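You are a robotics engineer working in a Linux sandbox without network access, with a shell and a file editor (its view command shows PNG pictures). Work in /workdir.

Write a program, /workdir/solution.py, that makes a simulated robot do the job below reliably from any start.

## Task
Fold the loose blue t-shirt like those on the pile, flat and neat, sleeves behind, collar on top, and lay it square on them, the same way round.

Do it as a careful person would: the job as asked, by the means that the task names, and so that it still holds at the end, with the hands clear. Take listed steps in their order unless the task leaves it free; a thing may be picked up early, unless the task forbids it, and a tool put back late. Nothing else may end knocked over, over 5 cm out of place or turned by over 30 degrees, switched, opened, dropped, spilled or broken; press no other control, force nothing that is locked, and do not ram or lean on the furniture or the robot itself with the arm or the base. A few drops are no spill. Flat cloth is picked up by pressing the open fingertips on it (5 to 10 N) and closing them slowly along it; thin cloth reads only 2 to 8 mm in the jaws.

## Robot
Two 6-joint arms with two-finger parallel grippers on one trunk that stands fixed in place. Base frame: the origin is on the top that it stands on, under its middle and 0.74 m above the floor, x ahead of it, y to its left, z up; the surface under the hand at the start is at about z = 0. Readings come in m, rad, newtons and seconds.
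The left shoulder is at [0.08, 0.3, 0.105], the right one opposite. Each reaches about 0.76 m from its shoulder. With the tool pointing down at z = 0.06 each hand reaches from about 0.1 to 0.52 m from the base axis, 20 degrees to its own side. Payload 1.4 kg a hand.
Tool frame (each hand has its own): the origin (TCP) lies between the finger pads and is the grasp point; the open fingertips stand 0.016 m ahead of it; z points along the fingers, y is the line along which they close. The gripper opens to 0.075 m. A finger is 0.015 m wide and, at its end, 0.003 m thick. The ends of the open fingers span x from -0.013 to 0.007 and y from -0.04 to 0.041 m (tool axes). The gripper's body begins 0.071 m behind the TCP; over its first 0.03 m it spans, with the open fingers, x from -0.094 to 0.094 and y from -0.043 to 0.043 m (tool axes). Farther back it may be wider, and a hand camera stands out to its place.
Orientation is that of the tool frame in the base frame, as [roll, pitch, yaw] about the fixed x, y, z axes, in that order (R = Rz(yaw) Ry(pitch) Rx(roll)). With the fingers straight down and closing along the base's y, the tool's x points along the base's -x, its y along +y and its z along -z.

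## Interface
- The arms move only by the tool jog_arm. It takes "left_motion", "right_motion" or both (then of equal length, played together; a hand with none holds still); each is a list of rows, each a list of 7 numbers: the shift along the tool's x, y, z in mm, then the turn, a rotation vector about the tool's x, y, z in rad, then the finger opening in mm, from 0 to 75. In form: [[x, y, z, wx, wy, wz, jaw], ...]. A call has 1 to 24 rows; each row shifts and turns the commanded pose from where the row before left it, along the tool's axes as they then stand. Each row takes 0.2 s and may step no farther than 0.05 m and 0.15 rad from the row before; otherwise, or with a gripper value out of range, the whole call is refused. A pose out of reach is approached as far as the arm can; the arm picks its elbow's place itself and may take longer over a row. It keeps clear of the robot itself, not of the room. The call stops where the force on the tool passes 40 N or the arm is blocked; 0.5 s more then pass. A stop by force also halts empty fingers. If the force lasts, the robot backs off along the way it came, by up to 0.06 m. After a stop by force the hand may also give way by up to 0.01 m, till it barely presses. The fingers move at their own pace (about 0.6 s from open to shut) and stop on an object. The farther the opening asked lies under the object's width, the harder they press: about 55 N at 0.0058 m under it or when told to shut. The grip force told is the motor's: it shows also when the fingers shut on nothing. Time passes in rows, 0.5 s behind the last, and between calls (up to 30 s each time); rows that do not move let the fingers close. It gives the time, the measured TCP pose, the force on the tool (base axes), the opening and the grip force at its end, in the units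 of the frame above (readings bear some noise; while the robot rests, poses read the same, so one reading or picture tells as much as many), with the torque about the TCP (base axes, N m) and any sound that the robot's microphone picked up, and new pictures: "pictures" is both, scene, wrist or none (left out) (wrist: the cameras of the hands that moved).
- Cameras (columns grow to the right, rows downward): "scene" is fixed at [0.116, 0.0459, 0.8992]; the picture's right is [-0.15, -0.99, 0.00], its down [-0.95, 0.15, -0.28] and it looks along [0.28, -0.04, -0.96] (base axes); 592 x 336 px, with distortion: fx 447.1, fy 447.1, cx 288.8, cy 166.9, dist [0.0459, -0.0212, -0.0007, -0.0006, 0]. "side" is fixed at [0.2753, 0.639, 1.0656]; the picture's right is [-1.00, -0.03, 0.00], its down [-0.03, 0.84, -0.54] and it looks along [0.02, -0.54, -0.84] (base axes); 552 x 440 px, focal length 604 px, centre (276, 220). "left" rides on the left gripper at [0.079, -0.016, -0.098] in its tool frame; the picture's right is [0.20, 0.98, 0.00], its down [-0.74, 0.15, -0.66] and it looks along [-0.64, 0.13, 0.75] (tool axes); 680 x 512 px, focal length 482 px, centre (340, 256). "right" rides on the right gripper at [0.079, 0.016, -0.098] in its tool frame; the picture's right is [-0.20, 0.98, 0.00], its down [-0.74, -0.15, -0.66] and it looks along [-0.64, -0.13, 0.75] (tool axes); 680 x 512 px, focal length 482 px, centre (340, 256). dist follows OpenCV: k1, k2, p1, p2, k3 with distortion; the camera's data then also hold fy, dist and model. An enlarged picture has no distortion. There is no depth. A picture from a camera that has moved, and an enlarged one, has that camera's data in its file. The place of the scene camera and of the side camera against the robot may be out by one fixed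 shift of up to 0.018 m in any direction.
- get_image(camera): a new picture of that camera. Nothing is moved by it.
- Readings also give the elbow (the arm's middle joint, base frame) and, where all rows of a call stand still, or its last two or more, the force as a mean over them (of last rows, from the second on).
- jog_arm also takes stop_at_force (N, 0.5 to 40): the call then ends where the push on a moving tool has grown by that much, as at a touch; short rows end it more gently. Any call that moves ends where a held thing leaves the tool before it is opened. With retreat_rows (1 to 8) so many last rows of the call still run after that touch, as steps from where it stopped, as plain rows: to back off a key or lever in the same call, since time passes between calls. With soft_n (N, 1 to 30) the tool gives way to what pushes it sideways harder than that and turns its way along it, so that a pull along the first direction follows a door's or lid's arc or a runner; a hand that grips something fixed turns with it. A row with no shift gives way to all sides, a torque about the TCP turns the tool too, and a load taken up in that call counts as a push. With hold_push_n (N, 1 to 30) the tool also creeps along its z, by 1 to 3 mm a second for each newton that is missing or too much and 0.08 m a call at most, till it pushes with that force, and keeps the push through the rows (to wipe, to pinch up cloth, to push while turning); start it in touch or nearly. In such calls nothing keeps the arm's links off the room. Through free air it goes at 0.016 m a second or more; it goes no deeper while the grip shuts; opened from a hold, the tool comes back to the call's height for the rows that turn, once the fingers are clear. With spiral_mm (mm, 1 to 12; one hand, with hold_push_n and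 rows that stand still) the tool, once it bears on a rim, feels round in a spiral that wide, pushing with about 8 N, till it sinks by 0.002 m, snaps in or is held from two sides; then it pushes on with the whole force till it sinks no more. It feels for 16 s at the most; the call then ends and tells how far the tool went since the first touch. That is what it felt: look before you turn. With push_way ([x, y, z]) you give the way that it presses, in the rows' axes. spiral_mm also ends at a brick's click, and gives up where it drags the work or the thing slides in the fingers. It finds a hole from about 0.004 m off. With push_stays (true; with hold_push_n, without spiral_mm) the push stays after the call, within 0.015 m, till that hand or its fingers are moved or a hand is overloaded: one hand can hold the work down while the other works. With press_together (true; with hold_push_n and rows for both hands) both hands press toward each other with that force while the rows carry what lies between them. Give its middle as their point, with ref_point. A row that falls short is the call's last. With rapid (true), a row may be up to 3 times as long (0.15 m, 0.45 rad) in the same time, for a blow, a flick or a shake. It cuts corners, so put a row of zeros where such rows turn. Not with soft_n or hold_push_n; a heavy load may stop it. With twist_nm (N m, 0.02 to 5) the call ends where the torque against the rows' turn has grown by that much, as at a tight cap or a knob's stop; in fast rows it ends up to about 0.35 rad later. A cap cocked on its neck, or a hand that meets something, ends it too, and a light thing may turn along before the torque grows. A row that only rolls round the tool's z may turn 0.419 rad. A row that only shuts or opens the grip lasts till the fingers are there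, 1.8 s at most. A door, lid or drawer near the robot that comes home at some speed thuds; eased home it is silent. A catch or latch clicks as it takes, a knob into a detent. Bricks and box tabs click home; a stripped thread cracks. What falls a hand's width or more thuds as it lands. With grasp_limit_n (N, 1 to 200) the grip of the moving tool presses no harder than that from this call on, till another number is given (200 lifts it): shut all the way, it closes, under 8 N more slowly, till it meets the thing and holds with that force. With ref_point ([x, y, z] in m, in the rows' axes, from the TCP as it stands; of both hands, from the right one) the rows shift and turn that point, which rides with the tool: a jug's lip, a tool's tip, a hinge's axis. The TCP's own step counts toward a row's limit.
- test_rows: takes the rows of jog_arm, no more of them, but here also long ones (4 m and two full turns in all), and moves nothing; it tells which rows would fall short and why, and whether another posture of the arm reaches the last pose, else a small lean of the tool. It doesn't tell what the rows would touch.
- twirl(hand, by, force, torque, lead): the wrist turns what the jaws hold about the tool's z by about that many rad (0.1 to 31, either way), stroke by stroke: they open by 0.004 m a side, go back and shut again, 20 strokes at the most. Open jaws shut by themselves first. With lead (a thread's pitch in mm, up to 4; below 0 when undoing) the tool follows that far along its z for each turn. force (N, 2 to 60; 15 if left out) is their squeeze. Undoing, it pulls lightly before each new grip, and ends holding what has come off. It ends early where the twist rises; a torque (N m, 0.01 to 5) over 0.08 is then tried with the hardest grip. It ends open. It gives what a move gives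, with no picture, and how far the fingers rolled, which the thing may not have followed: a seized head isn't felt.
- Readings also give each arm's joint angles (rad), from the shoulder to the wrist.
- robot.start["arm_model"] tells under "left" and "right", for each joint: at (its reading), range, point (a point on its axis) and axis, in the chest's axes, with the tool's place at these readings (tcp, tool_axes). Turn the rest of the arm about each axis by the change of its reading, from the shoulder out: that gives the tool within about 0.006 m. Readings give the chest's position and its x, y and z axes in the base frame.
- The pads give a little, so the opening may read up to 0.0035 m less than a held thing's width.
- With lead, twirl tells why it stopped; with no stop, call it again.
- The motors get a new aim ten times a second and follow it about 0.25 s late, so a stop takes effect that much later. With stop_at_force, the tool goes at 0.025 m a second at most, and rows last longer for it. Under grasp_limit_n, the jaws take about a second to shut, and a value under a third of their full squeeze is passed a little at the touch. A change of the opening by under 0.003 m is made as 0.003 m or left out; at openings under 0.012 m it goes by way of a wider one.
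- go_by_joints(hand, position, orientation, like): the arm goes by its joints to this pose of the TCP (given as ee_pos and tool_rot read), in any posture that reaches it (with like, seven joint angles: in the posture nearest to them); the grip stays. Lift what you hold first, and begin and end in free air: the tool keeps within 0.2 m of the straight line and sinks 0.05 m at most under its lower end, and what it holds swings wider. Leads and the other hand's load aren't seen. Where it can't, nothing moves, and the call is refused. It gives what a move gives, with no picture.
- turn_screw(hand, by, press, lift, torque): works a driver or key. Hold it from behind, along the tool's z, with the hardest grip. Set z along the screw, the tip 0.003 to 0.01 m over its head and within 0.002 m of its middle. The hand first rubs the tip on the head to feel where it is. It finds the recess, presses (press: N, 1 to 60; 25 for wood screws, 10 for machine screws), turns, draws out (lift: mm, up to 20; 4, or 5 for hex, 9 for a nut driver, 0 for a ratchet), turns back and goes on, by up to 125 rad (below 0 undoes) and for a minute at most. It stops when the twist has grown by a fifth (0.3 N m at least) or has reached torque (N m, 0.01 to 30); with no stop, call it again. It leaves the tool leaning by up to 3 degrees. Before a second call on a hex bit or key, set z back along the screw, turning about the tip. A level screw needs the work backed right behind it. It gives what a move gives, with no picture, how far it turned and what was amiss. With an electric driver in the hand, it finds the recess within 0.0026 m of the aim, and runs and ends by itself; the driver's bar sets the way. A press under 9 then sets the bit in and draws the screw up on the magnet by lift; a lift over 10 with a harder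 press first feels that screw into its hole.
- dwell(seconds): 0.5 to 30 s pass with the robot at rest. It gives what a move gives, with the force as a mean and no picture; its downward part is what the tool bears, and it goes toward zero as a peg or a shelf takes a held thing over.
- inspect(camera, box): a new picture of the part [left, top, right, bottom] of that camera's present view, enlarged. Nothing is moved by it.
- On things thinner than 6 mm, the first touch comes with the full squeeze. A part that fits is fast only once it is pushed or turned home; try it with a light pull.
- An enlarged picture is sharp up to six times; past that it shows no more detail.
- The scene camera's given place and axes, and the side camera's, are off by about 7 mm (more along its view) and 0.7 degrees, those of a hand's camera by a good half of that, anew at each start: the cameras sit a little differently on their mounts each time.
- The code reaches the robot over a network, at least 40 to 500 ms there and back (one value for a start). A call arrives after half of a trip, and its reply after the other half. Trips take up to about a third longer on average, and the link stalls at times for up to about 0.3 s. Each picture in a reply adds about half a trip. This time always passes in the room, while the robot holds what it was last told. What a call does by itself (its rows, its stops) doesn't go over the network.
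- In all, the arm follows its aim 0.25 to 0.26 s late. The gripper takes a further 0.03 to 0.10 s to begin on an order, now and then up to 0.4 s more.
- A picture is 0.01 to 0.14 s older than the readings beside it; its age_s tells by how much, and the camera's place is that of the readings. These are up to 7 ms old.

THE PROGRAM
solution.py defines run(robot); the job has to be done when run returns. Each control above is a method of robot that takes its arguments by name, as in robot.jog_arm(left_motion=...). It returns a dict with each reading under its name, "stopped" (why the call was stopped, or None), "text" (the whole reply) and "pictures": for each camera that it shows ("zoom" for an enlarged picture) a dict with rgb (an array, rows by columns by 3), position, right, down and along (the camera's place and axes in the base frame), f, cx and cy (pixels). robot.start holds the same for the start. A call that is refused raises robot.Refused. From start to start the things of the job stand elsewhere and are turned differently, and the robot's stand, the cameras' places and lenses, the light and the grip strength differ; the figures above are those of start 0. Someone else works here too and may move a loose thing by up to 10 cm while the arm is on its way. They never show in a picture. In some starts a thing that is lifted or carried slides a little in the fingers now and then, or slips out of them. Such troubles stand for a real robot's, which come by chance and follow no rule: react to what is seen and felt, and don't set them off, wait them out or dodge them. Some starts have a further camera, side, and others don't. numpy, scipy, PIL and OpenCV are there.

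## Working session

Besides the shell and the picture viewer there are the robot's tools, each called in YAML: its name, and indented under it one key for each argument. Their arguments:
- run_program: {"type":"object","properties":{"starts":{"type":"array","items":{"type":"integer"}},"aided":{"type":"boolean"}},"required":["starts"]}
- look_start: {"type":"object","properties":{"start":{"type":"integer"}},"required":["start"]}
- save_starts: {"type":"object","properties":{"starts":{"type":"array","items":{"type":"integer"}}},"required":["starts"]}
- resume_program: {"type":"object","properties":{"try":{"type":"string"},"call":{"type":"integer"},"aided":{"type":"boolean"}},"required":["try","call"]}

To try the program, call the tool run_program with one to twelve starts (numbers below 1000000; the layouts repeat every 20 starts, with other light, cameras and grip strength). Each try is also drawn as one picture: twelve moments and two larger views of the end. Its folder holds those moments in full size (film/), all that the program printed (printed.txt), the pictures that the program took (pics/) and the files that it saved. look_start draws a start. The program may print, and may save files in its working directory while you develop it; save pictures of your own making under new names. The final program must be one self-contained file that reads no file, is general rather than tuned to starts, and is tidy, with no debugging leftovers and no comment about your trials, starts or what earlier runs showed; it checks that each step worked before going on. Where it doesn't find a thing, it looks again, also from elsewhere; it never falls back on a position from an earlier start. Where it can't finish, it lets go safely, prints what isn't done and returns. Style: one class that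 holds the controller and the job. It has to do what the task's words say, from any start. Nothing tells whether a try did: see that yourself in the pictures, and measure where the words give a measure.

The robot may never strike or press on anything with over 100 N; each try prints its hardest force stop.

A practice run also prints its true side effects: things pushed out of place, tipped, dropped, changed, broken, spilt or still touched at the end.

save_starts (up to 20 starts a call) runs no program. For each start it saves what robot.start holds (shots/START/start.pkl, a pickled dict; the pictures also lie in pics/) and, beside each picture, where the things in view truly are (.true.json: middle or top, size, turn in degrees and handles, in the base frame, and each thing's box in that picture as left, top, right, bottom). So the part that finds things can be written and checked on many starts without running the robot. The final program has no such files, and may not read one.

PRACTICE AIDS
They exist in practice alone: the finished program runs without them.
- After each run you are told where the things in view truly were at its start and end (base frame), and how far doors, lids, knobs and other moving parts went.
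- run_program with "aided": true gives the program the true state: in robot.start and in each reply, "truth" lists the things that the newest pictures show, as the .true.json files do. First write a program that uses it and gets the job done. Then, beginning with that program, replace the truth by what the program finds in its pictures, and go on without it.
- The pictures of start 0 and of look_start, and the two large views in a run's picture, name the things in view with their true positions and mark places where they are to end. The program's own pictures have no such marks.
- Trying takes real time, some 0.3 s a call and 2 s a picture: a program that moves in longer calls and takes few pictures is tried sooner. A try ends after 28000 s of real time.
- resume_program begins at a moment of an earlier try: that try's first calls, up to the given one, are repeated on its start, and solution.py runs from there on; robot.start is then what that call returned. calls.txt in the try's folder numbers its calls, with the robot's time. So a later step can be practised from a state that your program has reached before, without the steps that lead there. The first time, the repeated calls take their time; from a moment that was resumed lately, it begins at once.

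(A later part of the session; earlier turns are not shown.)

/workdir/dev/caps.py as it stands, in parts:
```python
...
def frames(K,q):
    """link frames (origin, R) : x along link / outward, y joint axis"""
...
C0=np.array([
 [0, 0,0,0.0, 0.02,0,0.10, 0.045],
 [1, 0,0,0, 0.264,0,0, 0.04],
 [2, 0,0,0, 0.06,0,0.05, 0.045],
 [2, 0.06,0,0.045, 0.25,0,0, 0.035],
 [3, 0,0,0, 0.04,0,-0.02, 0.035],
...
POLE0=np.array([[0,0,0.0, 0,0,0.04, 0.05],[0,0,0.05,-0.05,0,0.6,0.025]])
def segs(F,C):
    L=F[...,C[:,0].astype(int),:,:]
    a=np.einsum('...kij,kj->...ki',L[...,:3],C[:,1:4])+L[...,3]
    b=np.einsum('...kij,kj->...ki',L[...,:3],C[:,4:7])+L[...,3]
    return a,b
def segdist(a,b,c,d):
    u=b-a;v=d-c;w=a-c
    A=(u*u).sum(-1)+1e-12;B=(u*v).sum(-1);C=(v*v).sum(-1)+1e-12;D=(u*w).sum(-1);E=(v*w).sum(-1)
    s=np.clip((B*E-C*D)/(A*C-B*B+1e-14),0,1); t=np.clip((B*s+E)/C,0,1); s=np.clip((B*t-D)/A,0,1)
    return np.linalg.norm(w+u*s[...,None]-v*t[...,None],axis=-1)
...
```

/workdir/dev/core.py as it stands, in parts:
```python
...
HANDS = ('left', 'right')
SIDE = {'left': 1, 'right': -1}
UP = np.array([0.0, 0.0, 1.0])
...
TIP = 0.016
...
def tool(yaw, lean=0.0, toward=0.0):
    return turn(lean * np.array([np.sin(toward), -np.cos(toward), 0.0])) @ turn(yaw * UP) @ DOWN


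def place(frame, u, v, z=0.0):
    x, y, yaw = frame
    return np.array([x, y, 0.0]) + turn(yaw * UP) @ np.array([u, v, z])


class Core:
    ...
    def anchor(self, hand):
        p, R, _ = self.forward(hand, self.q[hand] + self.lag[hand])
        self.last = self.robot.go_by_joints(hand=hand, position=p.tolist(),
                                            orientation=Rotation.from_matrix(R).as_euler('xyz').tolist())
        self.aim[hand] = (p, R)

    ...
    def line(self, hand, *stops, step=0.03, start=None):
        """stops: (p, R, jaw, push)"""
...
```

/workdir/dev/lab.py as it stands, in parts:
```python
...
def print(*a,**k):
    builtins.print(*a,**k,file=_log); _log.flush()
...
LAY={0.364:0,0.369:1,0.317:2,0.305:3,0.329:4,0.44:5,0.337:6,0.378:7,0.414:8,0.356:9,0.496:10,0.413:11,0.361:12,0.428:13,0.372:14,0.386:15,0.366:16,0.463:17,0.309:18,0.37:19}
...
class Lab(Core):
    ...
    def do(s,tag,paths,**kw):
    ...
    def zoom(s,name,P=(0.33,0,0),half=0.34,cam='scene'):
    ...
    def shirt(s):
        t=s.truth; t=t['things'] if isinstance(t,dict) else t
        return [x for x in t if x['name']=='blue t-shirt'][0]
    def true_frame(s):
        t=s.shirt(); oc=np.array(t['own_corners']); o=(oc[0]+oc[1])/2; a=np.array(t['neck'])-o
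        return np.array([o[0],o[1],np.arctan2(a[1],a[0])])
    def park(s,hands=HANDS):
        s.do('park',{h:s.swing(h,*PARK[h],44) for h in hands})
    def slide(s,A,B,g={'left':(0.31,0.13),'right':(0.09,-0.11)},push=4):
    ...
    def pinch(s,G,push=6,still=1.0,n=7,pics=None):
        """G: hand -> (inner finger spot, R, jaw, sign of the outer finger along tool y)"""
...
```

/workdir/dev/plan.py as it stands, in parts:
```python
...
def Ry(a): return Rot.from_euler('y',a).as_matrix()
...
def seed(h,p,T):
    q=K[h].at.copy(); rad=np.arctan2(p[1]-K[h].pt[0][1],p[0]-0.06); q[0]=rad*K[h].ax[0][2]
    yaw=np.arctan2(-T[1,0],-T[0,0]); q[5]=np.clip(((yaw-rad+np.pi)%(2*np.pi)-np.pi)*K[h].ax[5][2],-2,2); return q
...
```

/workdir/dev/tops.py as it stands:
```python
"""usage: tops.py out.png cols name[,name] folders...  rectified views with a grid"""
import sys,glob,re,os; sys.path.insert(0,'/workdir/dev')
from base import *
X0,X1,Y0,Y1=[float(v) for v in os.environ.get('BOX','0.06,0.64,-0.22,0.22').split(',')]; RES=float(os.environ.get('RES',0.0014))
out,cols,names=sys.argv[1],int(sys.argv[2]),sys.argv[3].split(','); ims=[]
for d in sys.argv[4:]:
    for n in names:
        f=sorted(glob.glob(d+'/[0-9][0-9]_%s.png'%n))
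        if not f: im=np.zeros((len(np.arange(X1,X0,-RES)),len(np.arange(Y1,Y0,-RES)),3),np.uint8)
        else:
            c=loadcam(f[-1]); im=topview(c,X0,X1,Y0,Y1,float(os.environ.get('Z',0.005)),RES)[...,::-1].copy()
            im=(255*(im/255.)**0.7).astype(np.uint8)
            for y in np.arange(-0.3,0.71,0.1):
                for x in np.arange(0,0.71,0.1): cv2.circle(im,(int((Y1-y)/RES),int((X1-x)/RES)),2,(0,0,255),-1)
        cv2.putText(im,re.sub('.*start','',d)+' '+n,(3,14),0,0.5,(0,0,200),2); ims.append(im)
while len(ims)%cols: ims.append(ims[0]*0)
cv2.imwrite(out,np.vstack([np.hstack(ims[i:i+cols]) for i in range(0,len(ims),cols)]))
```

View /workdir/tmp/m.png

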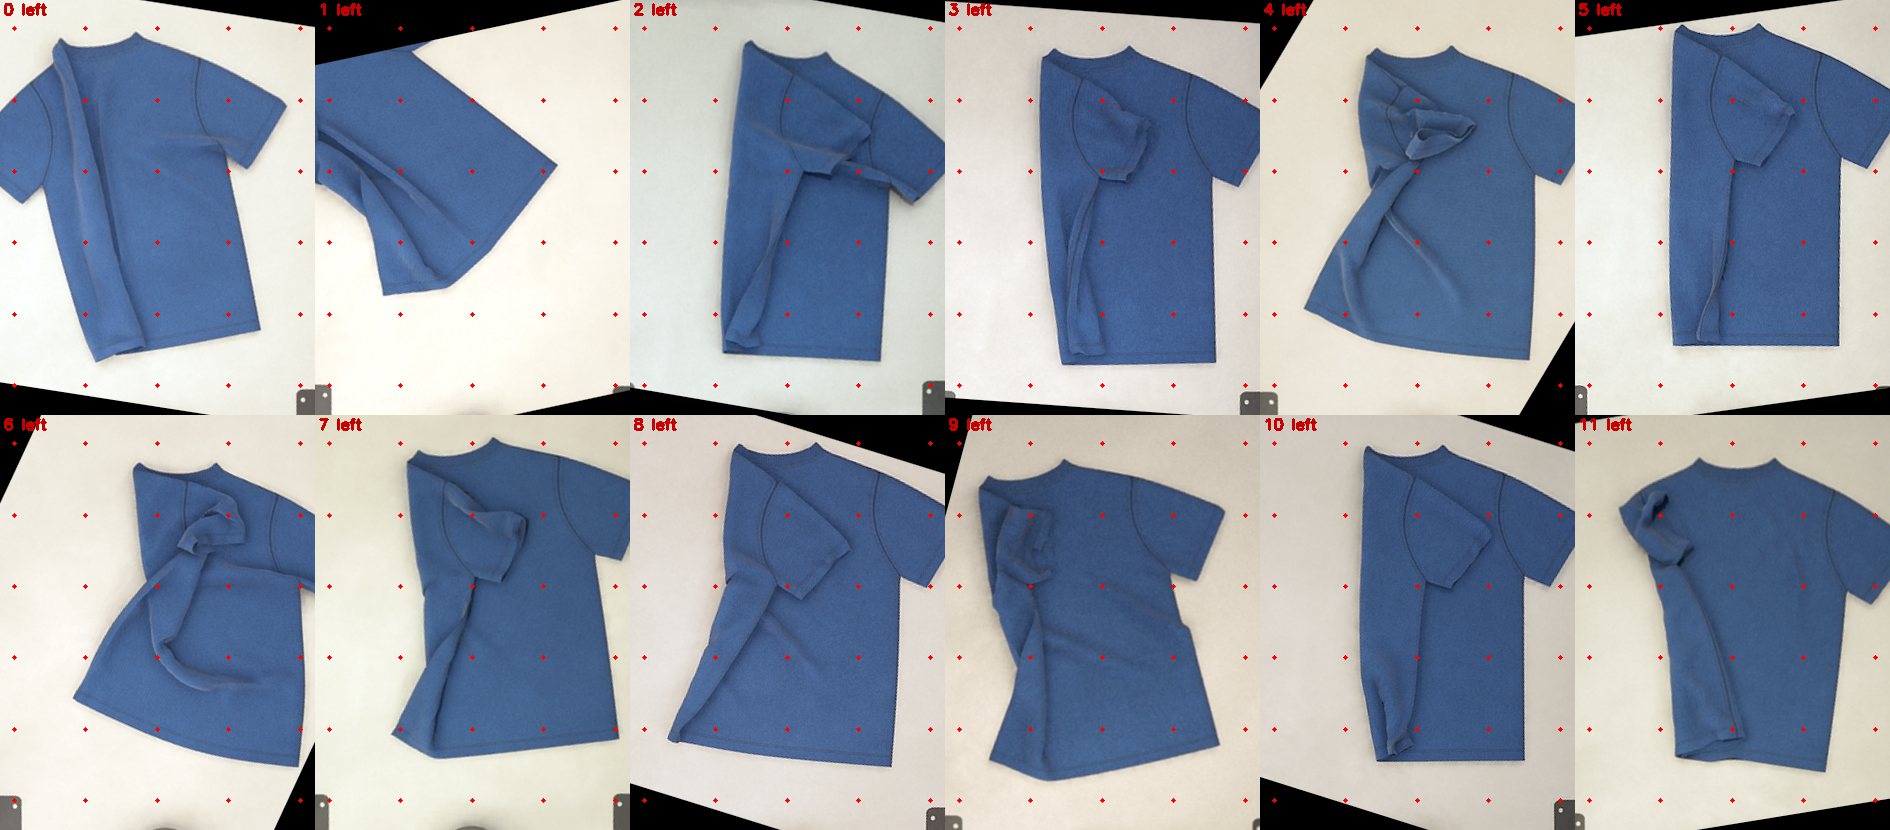

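```bash
cd /workdir; for n in 9 11; do grep -A2 -E '^(arc|close)' runs/011_start$n/log.txt | grep -E '^    [lr]' | head -6 | cut -c1-140; done
cat >> dev/lab.py <<'E'
    def flip(s,h,edge,out,goal,height,out1=None,depth=0.02,jaw=44,tilt=0.14,tilt1=0.0,wipe=0.02,open_=30,pics=None,rows=14,lift=0.07,park=False,push=6):
        """edge: point on the edge; out: outward direction (angle); goal: where the edge is to lie (z = height of the fingertip)"""
        side=SIDE[h]; n=np.array([np.cos(out),np.sin(out),0]); out1=out if out1 is None else out1
        def T(t):
            o=out+(out1-out)*t; return tool(o-side*np.pi/2,tilt+(tilt1-tilt)*t,o+np.pi)
        p0=s.pinch({h:(edge-n*depth,T(0),jaw,side)},pics=pics,push=push)[h]
        n1=np.array([np.cos(out1),np.sin(out1),0])
        tip0=p0+TIP*T(0)[:,2]; tip1=goal+n1*0.5*depth
        def arc(t):
            a=np.pi*t; k=(1-np.cos(a))/2; R=T(k)
            return (tip0+(tip1-tip0)*k+UP*height*np.sin(a)-TIP*R[:,2],R,0,0)
        P=[arc(t) for t in np.linspace(0,1,rows+1)]
        s.do('arc',{h:P},**({'pictures':'wrist'} if pics else {}))
        p1,R=P[-1][:2]; e=-n1
        s.do('off',{h:[(p1,R,j,0) for j in (14,open_,open_)]+s.line(h,(p1+wipe*e+0.006*UP,R,open_,0),(p1+(wipe+0.01)*e+lift*UP,R,open_,0),step=0.02,start=(p1,R,open_,0))})
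        if park: s.park([h])
E
cat > dev/e10.py <<'E'
def run(robot):
    b=Lab(robot); k=LAY[b.shirt()['centre'][0]]
    V=dict(order=1,hu=0.025,du=0.0,hh=0.055,sh=0.10,sdu=0.0,sk=0.75,F=0.10,FH=0.092,hv=0.0)
    V.update({0:dict(),1:dict(du=0.02),2:dict(hu=0.08),3:dict(hu=0.13,hh=0.06),4:dict(sh=0.06),5:dict(hh=0.035,du=0.01),
       6:dict(order=2,sh=0.06),7:dict(order=2,sh=0.04,sk=0.5),8:dict(order=2,sh=0.07,sk=0.5,sdu=0.01,hh=0.08),9:dict(order=2,sh=0.05,sdu=-0.01,du=-0.01),
       10:dict(order=0,sh=0.15,sk=0.45),11:dict(order=0,sh=0.17,sk=0.45,sdu=-0.01)}[k])
    print(V)
    for h in HANDS: b.anchor(h)
    B=np.array([0.13,0,0.0])
    b.slide(b.true_frame(),B); b.park(); b.zoom('flat')
    S=b.true_frame(); print(S)
    for h in HANDS:
        side=SIDE[h]; W=lambda u,v,z=0.0:place(S,u,side*v,z); D=lambda a:S[2]+side*a
        def hem(moved):
            c=np.array(b.shirt()['own_corners'][1 if side>0 else 0])*[1,1,0]
            if moved:
                e=c+(W(0.02,-0.012)-W(0,0)); o=D(np.pi/2-0.45)
            else: e=c+W(V['hu'],0)-W(0,0); o=D(np.pi/2)
            b.flip(h,e,o,W(V['hu']+V['du'],2*V['FH']-0.1665,0.014),V['hh'],D(np.pi/2-0.35),pics=1,rows=10,park=True)
        def sleeve():
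            c=np.array(b.shirt()['own_corners'][2 if side>0 else 3])*[1,1,0]
            e=np.array([0.2505,0.206])+V['sk']*np.array([0.0855,0.054])
            b.flip(h,c+W(*e)-W(0.336,0.255),D(np.pi/2+0.55),W(e[0]+V['sdu'],2*V['F']-e[1],0.016 if side>0 else 0.022),V['sh'],D(np.pi/2),pics=1,rows=16,park=True)
        if V['order']==1: hem(0); b.zoom(h[0]+'1'); sleeve()
        else:
            sleeve(); b.zoom(h[0]+'1')
            if V['order']==2: hem(1)
        b.zoom(h[0]+'2')
E
cat dev/core.py dev/lab.py dev/e10.py > solution.py; cat > dev/fk.sh <<'E'
python3 /workdir/dev/fake.py $1; awk '/^[a-z]/{t=$1} />>/{print "   ",t,$2,$3,$4,$5,$6,$7,$8}' /tmp/fk/log.txt | tr -d "'[]"
E
sh dev/fk.sh 0 | tail -n +6 | head -12
```

```text
    l p[435.7 219.1  17.4] err[-6.9  4.7  2.2] rot[0.4 1.5 0.5] F[-8.2, 3.5, 4.3] w2.0 g50
    r p[145.1 138.8  25. ] err[-8.5 -2.3  2.6] rot[-0.6  1.7  1. ] F[-2.4, -3.5, 6.0] w0.0 g38
    l p[437.  -45.9  44.7] err[-1.8  3.4 17.3] rot[-7.6 -8.9  1.8] F[-6.1, 5.3, -1.5] w2.0 g50
    r p[144.9  13.6  33.5] err[-1.1 -1.  -0.3] rot[-0.   0.2  0.5] F[-1.3, -0.6, 2.2] w0.0 g38
    r p[ 427.6 -244.8   15.7] err[-15.5 -18.1   1.6] rot[-1.1  1.4  0.4] F[-7.5, -1.2, 14.3] w38.0 g0
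    l p[ 127.5 -146.4   26.7] err[-26.4   7.7   2. ] rot[ 1.6 -0.2 -1.1] F[-0.8, -1.3, 12.5] w38.0 g0 
    l p[453.8 258.5  15.9] err[-14.5  17.5   1.2] rot[0.4 1.8 0.1] F[-5.2, -0.8, 15.1] w37.9 g0
    r p[137.7 151.3  28. ] err[-26.2  -4.8   2.2] rot[-1.2  0.3  0.8] F[0.2, -0.2, 13.9] w37.9 g0 
    l p[466.8 249.   14.3] err[-1.5  8.  -0.4] rot[-0.1  1.2 -0.4] F[-9.3, 3.6, 19.9] w1.6 g56
    r p[163.2 156.6  26.7] err[-0.7  0.5  0.9] rot[0.2 0.2 1. ] F[-3.2, -6.9, 19.1] w1.4 g56
    l p[466.6 -32.2  21.1] err[ 1.4 13.1 -5.8] rot[ -7.5 -12.    1.9] F[-10.5, 9.1, 6.3] w1.4 g56
    r p[162.9  32.1  26.6] err[  4.4   2.5 -10.6] rot[-0.4 -1.2  0.6] F[-1.6, 0.3, 10.4] w1.4 g56
    over n9 ik0 pair426 body22 tab130 xmax374 ymin164
    press n4 ik0 pair423 body2 tab73 xmax301 ymin162
    close n9 ik0 pair392 body4 tab71 xmax300 ymin130
    arc n11 ik0 pair174 body28 tab78 xmax300 ymin-97
    off n9 ik0 pair156 body44 tab92 xmax267 ymin-125
    park n15 ik0 pair170 body67 tab173 xmax466 ymin-107
    over n9 ik0 pair510 body80 tab132 xmax588 ymin250
    press n4 ik0 pair510 body172 tab59 xmax584 ymin249
    close n9 ik0 pair505 body177 tab58 xmax600 ymin233
    arc n19 ik0 pair207 body131 tab78 xmax606 ymin-106
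    off n9 ik0 pair177 body158 tab82 xmax563 ymin-117
    park n19 ik0 pair206 body73 tab145 xmax603 ymin-83
```

```bash
cd /workdir; cat > tmp/b.py <<'E'
import sys; sys.path.insert(0,'dev')
from plan import *
def det(h,p,T):
    q,e=K[h].ik(np.array(p),T,seed(h,np.array(p),T),margin=0); F=frames(K[h],q); a,b=segs(F,C0); C=C0;Pl=POLE0
    d1=segdist(a[1:,None,:],b[1:,None,:],Pl[:,:3],Pl[:,3:6])-C[1:,7][:,None]-Pl[:,6]
    d2=segdist(a[4:,None,:],b[4:,None,:],a[None,:2,:],b[None,:2,:])-C[4:,7][:,None]-C[:2,7]
    print(p,'e%.0f'%(e*1000),q.round(2),'pole %.0f'%(d1.min()*1000),np.add(np.unravel_index(d1.argmin(),d1.shape),(1,0)),'self %.0f'%(d2.min()*1000),np.add(np.unravel_index(d2.argmin(),d2.shape),(4,0)))
det('left',(0.155,0.168,0.0),tool(0,0.14,-np.pi/2))
det('left',(0.155,0.168,0.0),tool(0,0.0,-np.pi/2))
det('left',(0.17,0.168,0.0),tool(0,0.1,-np.pi/2))
det('left',(0.155,0.168,0.0),tool(0.5,0.1,0.5-np.pi/2))
det('left',(0.155,0.168,0.0),tool(-0.5,0.1,-0.5-np.pi/2))
det('right',(0.127,0.14,0.0),tool(np.pi/2,0.1,0)@Ry(0)@np.eye(3))
E
python3 tmp/b.py
```

```text
(0.155, 0.168, 0.0) e0 [ 0.66 -0.27  2.58  0.74  1.46  0.67] pole 135 [8 0] self 41 [8 0]
(0.155, 0.168, 0.0) e0 [ 0.76 -0.18  2.51  0.82  1.57  0.76] pole 123 [8 0] self 53 [8 0]
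(0.17, 0.168, 0.0) e0 [ 0.64 -0.2   2.52  0.75  1.49  0.65] pole 138 [8 0] self 46 [8 0]
(0.155, 0.168, 0.0) e0 [ 0.65 -0.36  2.64  0.78  1.53  1.16] pole 101 [8 0] self 50 [7 0]
(0.155, 0.168, 0.0) e0 [ 0.77 -0.16  2.5   0.78  1.47  0.28] pole 150 [7 0] self 8 [8 0]
(0.127, 0.14, 0.0) e0 [ 1.47  0.95  0.94  1.24  1.67 -0.1 ] pole 43 [2 1] self 149 [8 1]
```

run_program:
  starts: [0,1,2,3,4,5,6,7,8,9,10,11]
  aided: true

```text
start 0: the program ran to its end; ended at 97 s after 36 calls; force stops 0; side effects: none; picture: runs/012_start0/film.png
truly, at the start (base frame, m): blue t-shirt middle [0.364, 0.051, 0.002], its own corners (two of the hem, then the upper outer ends) [[0.141, -0.126, 0.002], [0.125, 0.207, 0.002], [0.467, 0.309, 0.003], [0.491, -0.195, 0.003]], the middle of its top edge [0.567, 0.061, 0.002], 100% lying open; folded blue t-shirt middle [0.236, 0.496, 0.031], turned -62.0 degrees; folded blue t-shirt middle [0.239, 0.484, 0.01], turned -64.0 degrees
truly, at the end (base frame, m): blue t-shirt middle [0.369, 0.006, 0.007], its own corners (two of the hem, then the upper outer ends) [[0.175, -0.145, 0.002], [0.181, 0.179, 0.004], [0.445, -0.065, 0.015], [0.477, 0.048, 0.015]], the middle of its top edge [0.564, 0.006, 0.002], 61% lying open; folded blue t-shirt middle [0.236, 0.496, 0.031], turned -62.0 degrees; folded blue t-shirt middle [0.239, 0.484, 0.01], turned -64.0 degrees

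start 1: the program ran to its end; ended at 75 s after 36 calls; force stops 0; side effects: none; picture: runs/012_start1/film.png
truly, at the start (base frame, m): blue t-shirt middle [0.369, -0.043, 0.002], its own corners (two of the hem, then the upper outer ends) [[0.165, -0.242, 0.002], [0.115, 0.087, 0.002], [0.445, 0.224, 0.003], [0.52, -0.275, 0.003]], the middle of its top edge [0.57, -0.013, 0.002], 100% lying open; folded blue t-shirt middle [0.235, 0.492, 0.031], turned -84.0 degrees; folded blue t-shirt middle [0.237, 0.488, 0.01], turned -87.0 degrees
truly, at the end (base frame, m): blue t-shirt middle [0.366, -0.006, 0.007], its own corners (two of the hem, then the upper outer ends) [[0.137, -0.097, 0.006], [0.138, 0.071, 0.008], [0.468, -0.044, 0.016], [0.462, 0.058, 0.023]], the middle of its top edge [0.567, -0.005, 0.002], 57% lying open; folded blue t-shirt middle [0.235, 0.492, 0.031], turned -84.0 degrees; folded blue t-shirt middle [0.237, 0.488, 0.01], turned -87.0 degrees

start 2: the program ran to its end; ended at 85 s after 36 calls; force stops 0; side effects: none; picture: runs/012_start2/film.png
truly, at the start (base frame, m): blue t-shirt middle [0.317, 0.018, 0.002], its own corners (two of the hem, then the upper outer ends) [[0.046, -0.072, 0.002], [0.145, 0.246, 0.002], [0.502, 0.225, 0.003], [0.351, -0.257, 0.003]], the middle of its top edge [0.51, -0.042, 0.002], 100% lying open; folded blue t-shirt middle [0.255, 0.529, 0.031], turned -62.0 degrees; folded blue t-shirt middle [0.257, 0.517, 0.01], turned -65.0 degrees
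truly, at the end (base frame, m): blue t-shirt middle [0.351, -0.01, 0.01], its own corners (two of the hem, then the upper outer ends) [[0.119, -0.062, 0.013], [0.158, 0.043, 0.019], [0.46, -0.089, 0.013], [0.463, 0.035, 0.027]], the middle of its top edge [0.538, -0.022, 0.002], 50% lying open; folded blue t-shirt middle [0.255, 0.529, 0.031], turned -62.0 degrees; folded blue t-shirt middle [0.257, 0.517, 0.01], turned -65.0 degrees

start 3: the program ran to its end; ended at 81 s after 36 calls; force stops 0; side effects: none; picture: runs/012_start3/film.png
truly, at the start (base frame, m): blue t-shirt middle [0.305, 0.012, 0.002], its own corners (two of the hem, then the upper outer ends) [[0.124, -0.209, 0.002], [0.038, 0.112, 0.002], [0.35, 0.285, 0.003], [0.481, -0.202, 0.003]], the middle of its top edge [0.501, 0.064, 0.002], 100% lying open; folded blue t-shirt middle [0.277, 0.518, 0.031], turned -85.0 degrees; folded blue t-shirt middle [0.279, 0.513, 0.01], turned -87.0 degrees
truly, at the end (base frame, m): blue t-shirt middle [0.357, 0.002, 0.006], its own corners (two of the hem, then the upper outer ends) [[0.129, -0.068, 0.013], [0.127, 0.096, 0.007], [0.452, -0.063, 0.01], [0.45, 0.061, 0.026]], the middle of its top edge [0.56, 0.004, 0.002], 57% lying open; folded blue t-shirt middle [0.277, 0.518, 0.031], turned -85.0 degrees; folded blue t-shirt middle [0.279, 0.513, 0.01], turned -87.0 degrees

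start 4: the program ran to its end; ended at 75 s after 36 calls; force stops 0; side effects: none; picture: runs/012_start4/film.png
truly, at the start (base frame, m): blue t-shirt middle [0.329, -0.058, 0.002], its own corners (two of the hem, then the upper outer ends) [[0.153, -0.283, 0.002], [0.06, 0.037, 0.002], [0.369, 0.216, 0.003], [0.509, -0.269, 0.003]], the middle of its top edge [0.524, -0.002, 0.002], 100% lying open; folded blue t-shirt middle [0.317, 0.372, 0.031], turned -115.0 degrees; folded blue t-shirt middle [0.31, 0.37, 0.01], turned -118.0 degrees
truly, at the end (base frame, m): blue t-shirt middle [0.361, -0.005, 0.007], its own corners (two of the hem, then the upper outer ends) [[0.134, -0.081, 0.008], [0.131, 0.068, 0.007], [0.46, -0.036, 0.013], [0.467, 0.057, 0.022]], the middle of its top edge [0.564, -0.001, 0.002], 54% lying open; folded blue t-shirt middle [0.317, 0.372, 0.031], turned -115.0 degrees; folded blue t-shirt middle [0.31, 0.37, 0.01], turned -118.0 degrees

start 5: the program ran to its end; ended at 81 s after 36 calls; force stops 0; side effects: none; picture: runs/012_start5/film.png
truly, at the start (base frame, m): blue t-shirt middle [0.44, 0.081, 0.002], its own corners (two of the hem, then the upper outer ends) [[0.233, -0.115, 0.002], [0.188, 0.215, 0.002], [0.52, 0.346, 0.003], [0.588, -0.154, 0.003]], the middle of its top edge [0.641, 0.108, 0.002], 100% lying open; folded blue t-shirt middle [0.241, 0.469, 0.031], turned -74.0 degrees; folded blue t-shirt middle [0.243, 0.466, 0.01], turned -77.0 degrees
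truly, at the end (base frame, m): blue t-shirt middle [0.374, 0.008, 0.007], its own corners (two of the hem, then the upper outer ends) [[0.145, -0.081, 0.015], [0.148, 0.086, 0.007], [0.47, -0.041, 0.012], [0.464, 0.065, 0.025]], the middle of its top edge [0.577, 0.012, 0.002], 57% lying open; folded blue t-shirt middle [0.241, 0.469, 0.031], turned -74.0 degrees; folded blue t-shirt middle [0.243, 0.466, 0.01], turned -77.0 degrees

start 6: the program ran to its end; ended at 80 s after 36 calls; force stops 0; side effects: none; picture: runs/012_start6/film.png
truly, at the start (base frame, m): blue t-shirt middle [0.337, -0.035, 0.002], its own corners (two of the hem, then the upper outer ends) [[0.08, -0.158, 0.002], [0.139, 0.17, 0.002], [0.495, 0.193, 0.003], [0.405, -0.304, 0.003]], the middle of its top edge [0.537, -0.071, 0.002], 100% lying open; folded blue t-shirt middle [0.297, 0.416, 0.031], turned -104.0 degrees; folded blue t-shirt middle [0.293, 0.407, 0.01], turned -107.0 degrees
truly, at the end (base frame, m): blue t-shirt middle [0.355, -0.012, 0.01], its own corners (two of the hem, then the upper outer ends) [[0.145, 0.003, 0.027], [0.142, 0.029, 0.018], [0.451, -0.07, 0.009], [0.46, 0.052, 0.028]], the middle of its top edge [0.553, -0.018, 0.002], 39% lying open; folded blue t-shirt middle [0.297, 0.416, 0.031], turned -104.0 degrees; folded blue t-shirt middle [0.293, 0.407, 0.01], turned -107.0 degrees

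start 7: the program ran to its end; ended at 83 s after 36 calls; force stops 0; side effects: none; picture: runs/012_start7/film.png
truly, at the start (base frame, m): blue t-shirt middle [0.378, 0.01, 0.002], its own corners (two of the hem, then the upper outer ends) [[0.202, -0.215, 0.002], [0.109, 0.105, 0.002], [0.418, 0.284, 0.003], [0.558, -0.201, 0.003]], the middle of its top edge [0.573, 0.066, 0.002], 100% lying open; folded blue t-shirt middle [0.24, 0.534, 0.031], turned -61.0 degrees; folded blue t-shirt middle [0.242, 0.523, 0.01], turned -64.0 degrees
truly, at the end (base frame, m): blue t-shirt middle [0.362, 0.001, 0.009], its own corners (two of the hem, then the upper outer ends) [[0.156, -0.026, 0.006], [0.164, 0.025, 0.01], [0.463, -0.005, 0.019], [0.452, 0.043, 0.038]], the middle of its top edge [0.562, 0.016, 0.002], 50% lying open; folded blue t-shirt middle [0.24, 0.534, 0.031], turned -61.0 degrees; folded blue t-shirt middle [0.242, 0.523, 0.01], turned -64.0 degrees

start 8: the program ran to its end; ended at 82 s after 36 calls; force stops 0; side effects: none; picture: runs/012_start8/film.png
truly, at the start (base frame, m): blue t-shirt middle [0.414, 0.0, 0.002], its own corners (two of the hem, then the upper outer ends) [[0.208, -0.198, 0.002], [0.161, 0.132, 0.002], [0.492, 0.266, 0.003], [0.563, -0.234, 0.003]], the middle of its top edge [0.615, 0.028, 0.002], 100% lying open; folded blue t-shirt middle [0.241, 0.47, 0.031], turned -96.0 degrees; folded blue t-shirt middle [0.239, 0.457, 0.01], turned -99.0 degrees
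truly, at the end (base frame, m): blue t-shirt middle [0.369, 0.009, 0.007], its own corners (two of the hem, then the upper outer ends) [[0.155, -0.009, 0.005], [0.201, 0.17, 0.002], [0.459, -0.071, 0.015], [0.478, 0.063, 0.018]], the middle of its top edge [0.568, -0.008, 0.002], 53% lying open; folded blue t-shirt middle [0.241, 0.47, 0.031], turned -96.0 degrees; folded blue t-shirt middle [0.239, 0.457, 0.01], turned -99.0 degrees

start 9: the program ran to its end; ended at 90 s after 36 calls; force stops 0; side effects: none; picture: runs/012_start9/film.png
truly, at the start (base frame, m): blue t-shirt middle [0.356, -0.066, 0.002], its own corners (two of the hem, then the upper outer ends) [[0.113, -0.216, 0.002], [0.137, 0.116, 0.002], [0.488, 0.177, 0.003], [0.453, -0.326, 0.003]], the middle of its top edge [0.558, -0.081, 0.002], 100% lying open; folded blue t-shirt middle [0.313, 0.448, 0.031], turned -87.0 degrees; folded blue t-shirt middle [0.313, 0.441, 0.01], turned -90.0 degrees
truly, at the end (base frame, m): blue t-shirt middle [0.351, -0.006, 0.008], its own corners (two of the hem, then the upper outer ends) [[0.144, -0.013, 0.006], [0.142, 0.007, 0.008], [0.429, -0.027, 0.016], [0.44, 0.057, 0.025]], the middle of its top edge [0.556, -0.002, 0.002], 48% lying open; folded blue t-shirt middle [0.313, 0.448, 0.031], turned -87.0 degrees; folded blue t-shirt middle [0.313, 0.441, 0.01], turned -90.0 degrees

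start 10: the program ran to its end; ended at 55 s after 24 calls; force stops 0; side effects: none; picture: runs/012_start10/film.png
truly, at the start (base frame, m): blue t-shirt middle [0.496, 0.056, 0.002], its own corners (two of the hem, then the upper outer ends) [[0.292, -0.144, 0.002], [0.242, 0.186, 0.002], [0.57, 0.321, 0.002], [0.648, -0.176, 0.003]], the middle of its top edge [0.697, 0.087, 0.002], 100% lying open; folded blue t-shirt middle [0.27, 0.468, 0.031], turned -122.0 degrees; folded blue t-shirt middle [0.263, 0.466, 0.01], turned -125.0 degrees
truly, at the end (base frame, m): blue t-shirt middle [0.39, 0.0, 0.012], its own corners (two of the hem, then the upper outer ends) [[0.218, -0.154, 0.002], [0.203, 0.164, 0.007], [0.473, 0.0, 0.022], [0.495, 0.024, 0.03]], the middle of its top edge [0.579, -0.002, 0.002], 54% lying open; folded blue t-shirt middle [0.27, 0.468, 0.031], turned -122.0 degrees; folded blue t-shirt middle [0.263, 0.466, 0.01], turned -125.0 degrees

start 11: the program ran to its end; ended at 50 s after 24 calls; force stops 0; side effects: none; picture: runs/012_start11/film.png
truly, at the start (base frame, m): blue t-shirt middle [0.413, 0.043, 0.002], its own corners (two of the hem, then the upper outer ends) [[0.189, -0.133, 0.002], [0.175, 0.199, 0.002], [0.517, 0.3, 0.003], [0.539, -0.204, 0.003]], the middle of its top edge [0.616, 0.052, 0.002], 100% lying open; folded blue t-shirt middle [0.28, 0.39, 0.031], turned -75.0 degrees; folded blue t-shirt middle [0.282, 0.387, 0.01], turned -77.0 degrees
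truly, at the end (base frame, m): blue t-shirt middle [0.394, 0.008, 0.014], its own corners (two of the hem, then the upper outer ends) [[0.177, -0.039, 0.018], [0.272, 0.198, 0.002], [0.461, -0.014, 0.018], [0.422, 0.008, 0.068]], the middle of its top edge [0.573, 0.003, 0.002], 49% lying open; folded blue t-shirt middle [0.28, 0.39, 0.031], turned -75.0 degrees; folded blue t-shirt middle [0.282, 0.387, 0.01], turned -77.0 degrees
```

```bash
cd /workdir; cat > dev/err.sh <<'E'
for d in "$@"; do grep -E -B2 '>>' $d/log.txt | grep -E '^[a-z]|>>' | grep -v '^.*>> ..stops so far' | cut -c1-200 | head -4 | sed "s#^#${d##*start} #"; grep -A2 -E '^arc' $d/log.txt | grep -oE ' w[0-9.]+' | tr -d '\n' | sed "s#^#${d##*start} jaws#"; echo; done
E
sh dev/err.sh runs/012_start{0..11}; python3 dev/tops.py tmp/m.png 6 l1,l2,r2 runs/012_start{0..5}; python3 dev/tops.py tmp/m2.png 6 l1,l2,r2 runs/012_start{6..11}
```

```text
0 jaws w0.0 w2.4 w0.0 w1.8
1 jaws w0.0 w2.0 w0.0 w2.0
2 jaws w1.4 w1.7 w0.0 w2.2
3 jaws w0.0 w2.1 w0.0 w2.8
4 jaws w0.0 w2.0 w0.0 w2.0
5 jaws w0.0 w2.0 w0.0 w2.0
6 jaws w1.9 w1.9 w2.2 w5.5
7 jaws w2.2 w6.1 w2.2 w4.3
8 jaws w2.1 w0.0 w2.1 w3.6
9 jaws w3.0 w3.2 w2.0 w3.5
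10 jaws w2.1 w2.1
11 jaws w2.6 w1.9
```

View /workdir/tmp/m.png

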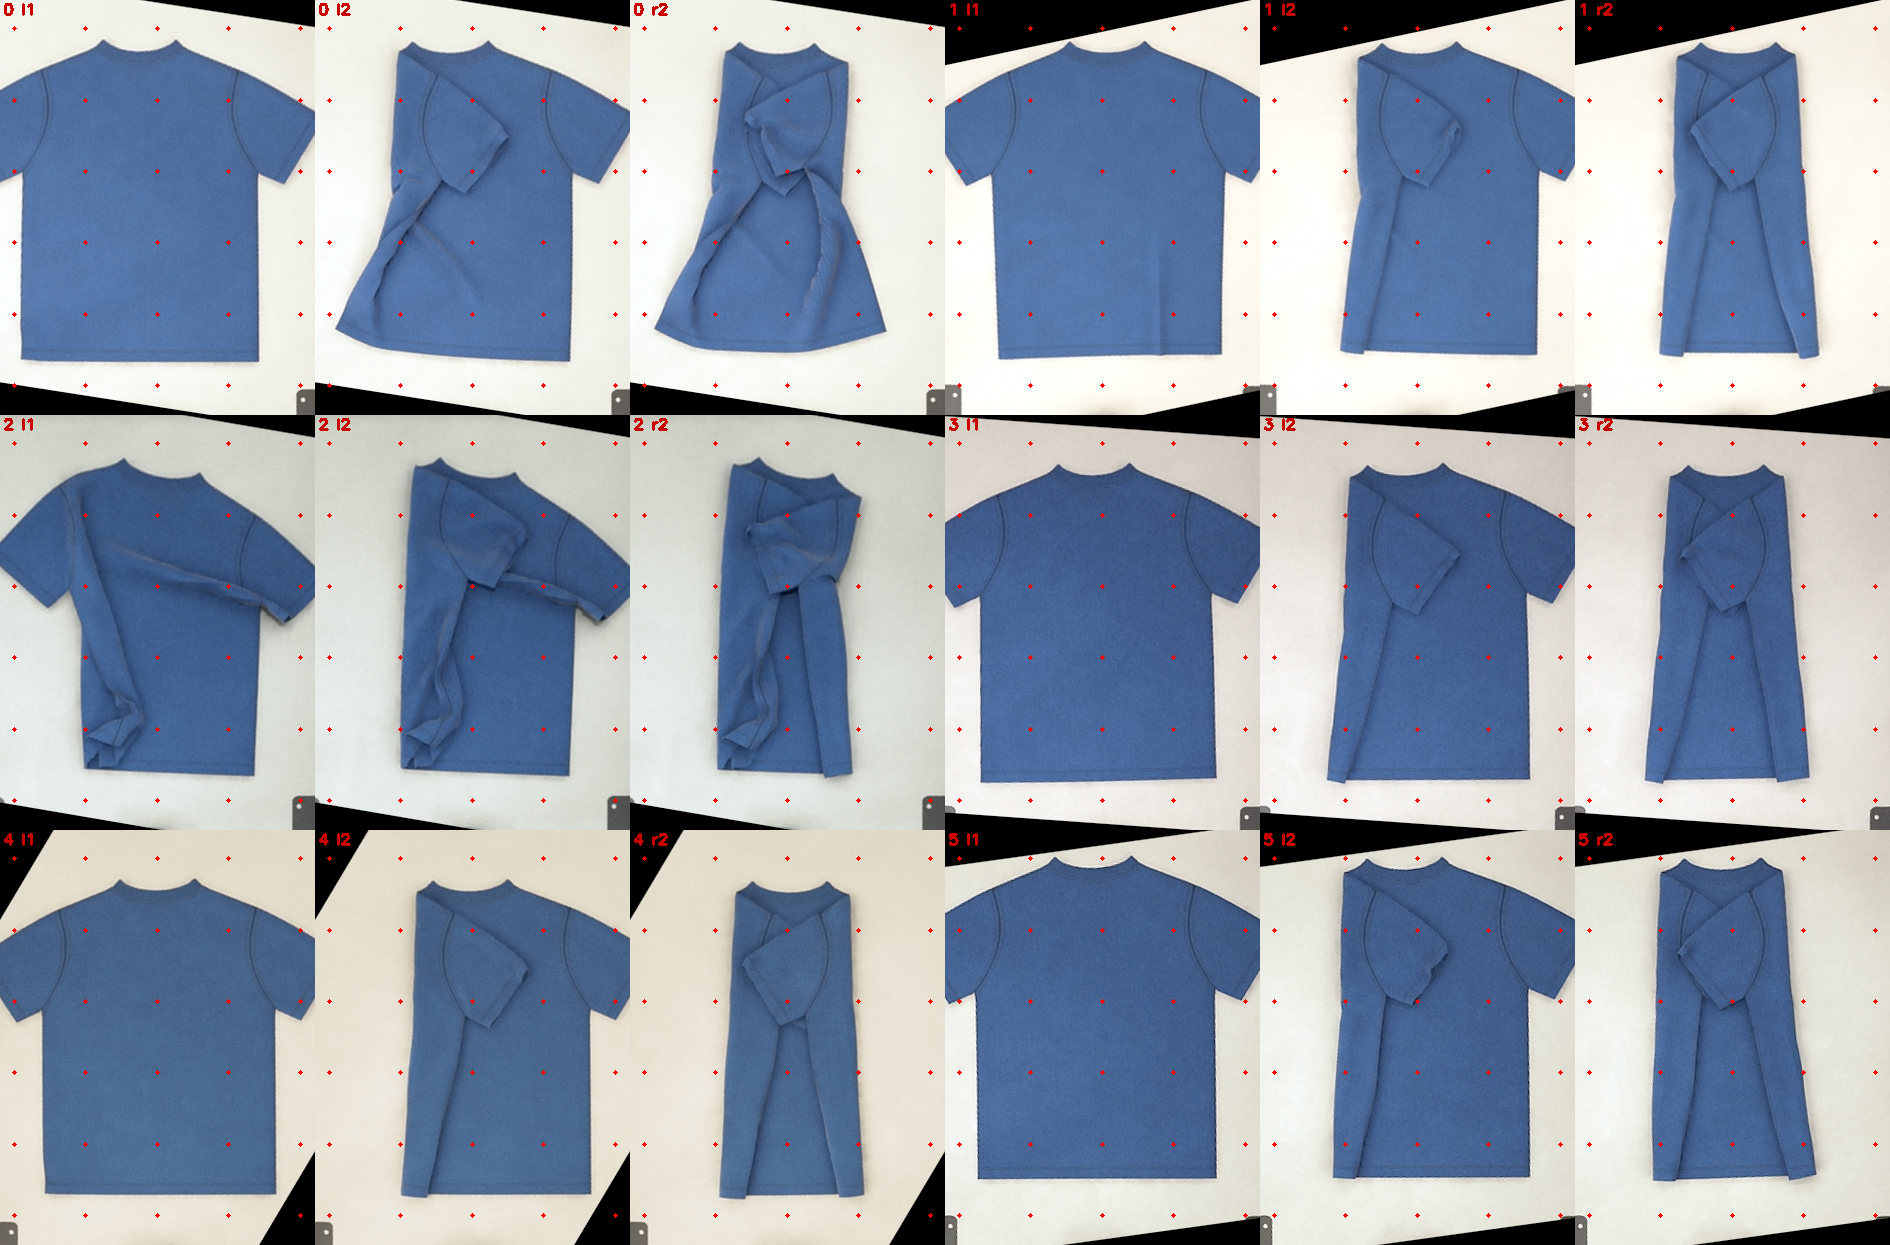

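View /workdir/tmp/m2.png

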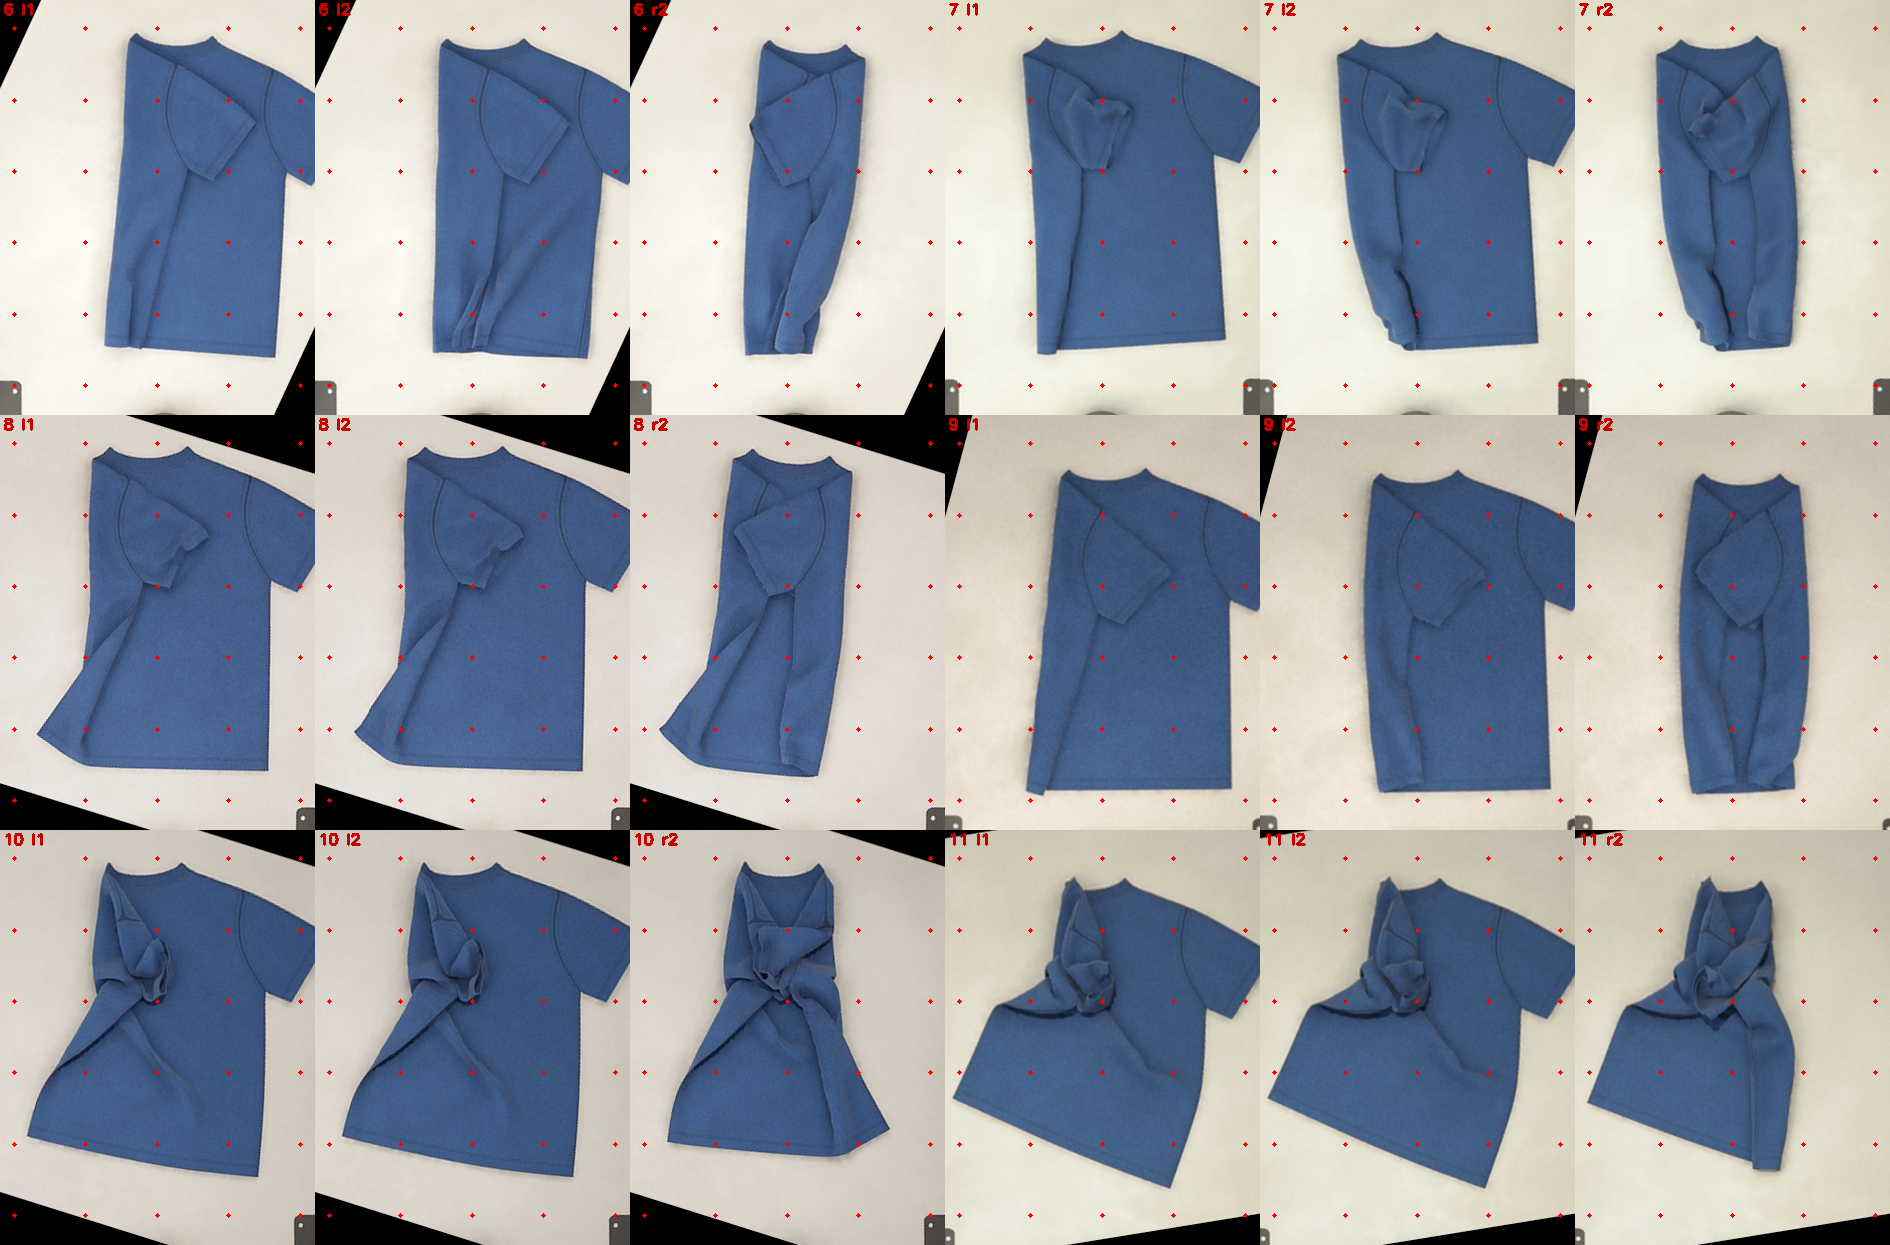

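```bash
cd /workdir; for n in 0 3 4; do sed -n '/^flat/,/^arc/p' runs/012_start$n/log.txt | grep -E '^    [lr]' | cut -c1-140; done; python3 - <<'E'
import cv2,numpy as np,glob
r=[]
for n in (0,3,4):
    for k in '12':
        f=glob.glob('runs/012_start%d/0%s_*.png'%(n,k))[0]; i=cv2.imread(f)[100:330,200:480]; i=(255*(i/255.)**0.7).astype(np.uint8)
        cv2.putText(i,'%d %s'%(n,f.split('/')[-1][3:-4]),(3,14),0,0.5,(0,0,255),2); r.append(i)
cv2.imwrite('tmp/m.png',np.hstack(r))
E
```

```text
    l p[157.9 183.6  71.3] err[-2.1 -0.6  2.1] rot[-0.1  0.1 -0.4] F[2.5, -1.0, 1.5] w44.1 g0
    l p[152.1 185.8  20.5] err[-7.9  1.6  1.3] rot[0.8 1.5 0.3] F[-0.6, 1.0, 12.7] w44.1 g0
    l p[157.5 170.5  19.9] err[-2.6  8.1  2.5] rot[2.3 0.9 0.1] F[-1.9, 6.6, 9.7] w0.0 g38
    l p[255.9 170.6  67.7] err[-1.  -0.8 -1.5] rot[-0.2  0.3 -0.3] F[-0.8, -0.7, 2.5] w44.0 g0
    l p[252.7 170.7  17.3] err[-4.2 -0.7 -1.9] rot[0.2 1.2 0.3] F[1.6, -0.1, 8.1] w44.0 g0
    l p[252.4 175.1  14.6] err[-4.9 25.5  0.4] rot[6.2 1.2 0.2] F[-2.6, 9.8, 10.3] w0.0 g36
    l p[157.4 166.5  69.9] err[-0.5  1.1  0.7] rot[-0.2  0.1 -0.7] F[3.2, -0.8, 1.8] w43.9 g0
    l p[152.7 167.2  18.8] err[-5.2  1.8 -0.4] rot[0.8 1.3 0.4] F[1.2, 0.1, 12.1] w43.9 g0
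    l p[155.6 152.4  16.5] err[-2.7  8.8  0.8] rot[2.6 0.6 0.4] F[-1.5, 4.9, 8.3] w0.0 g40
```

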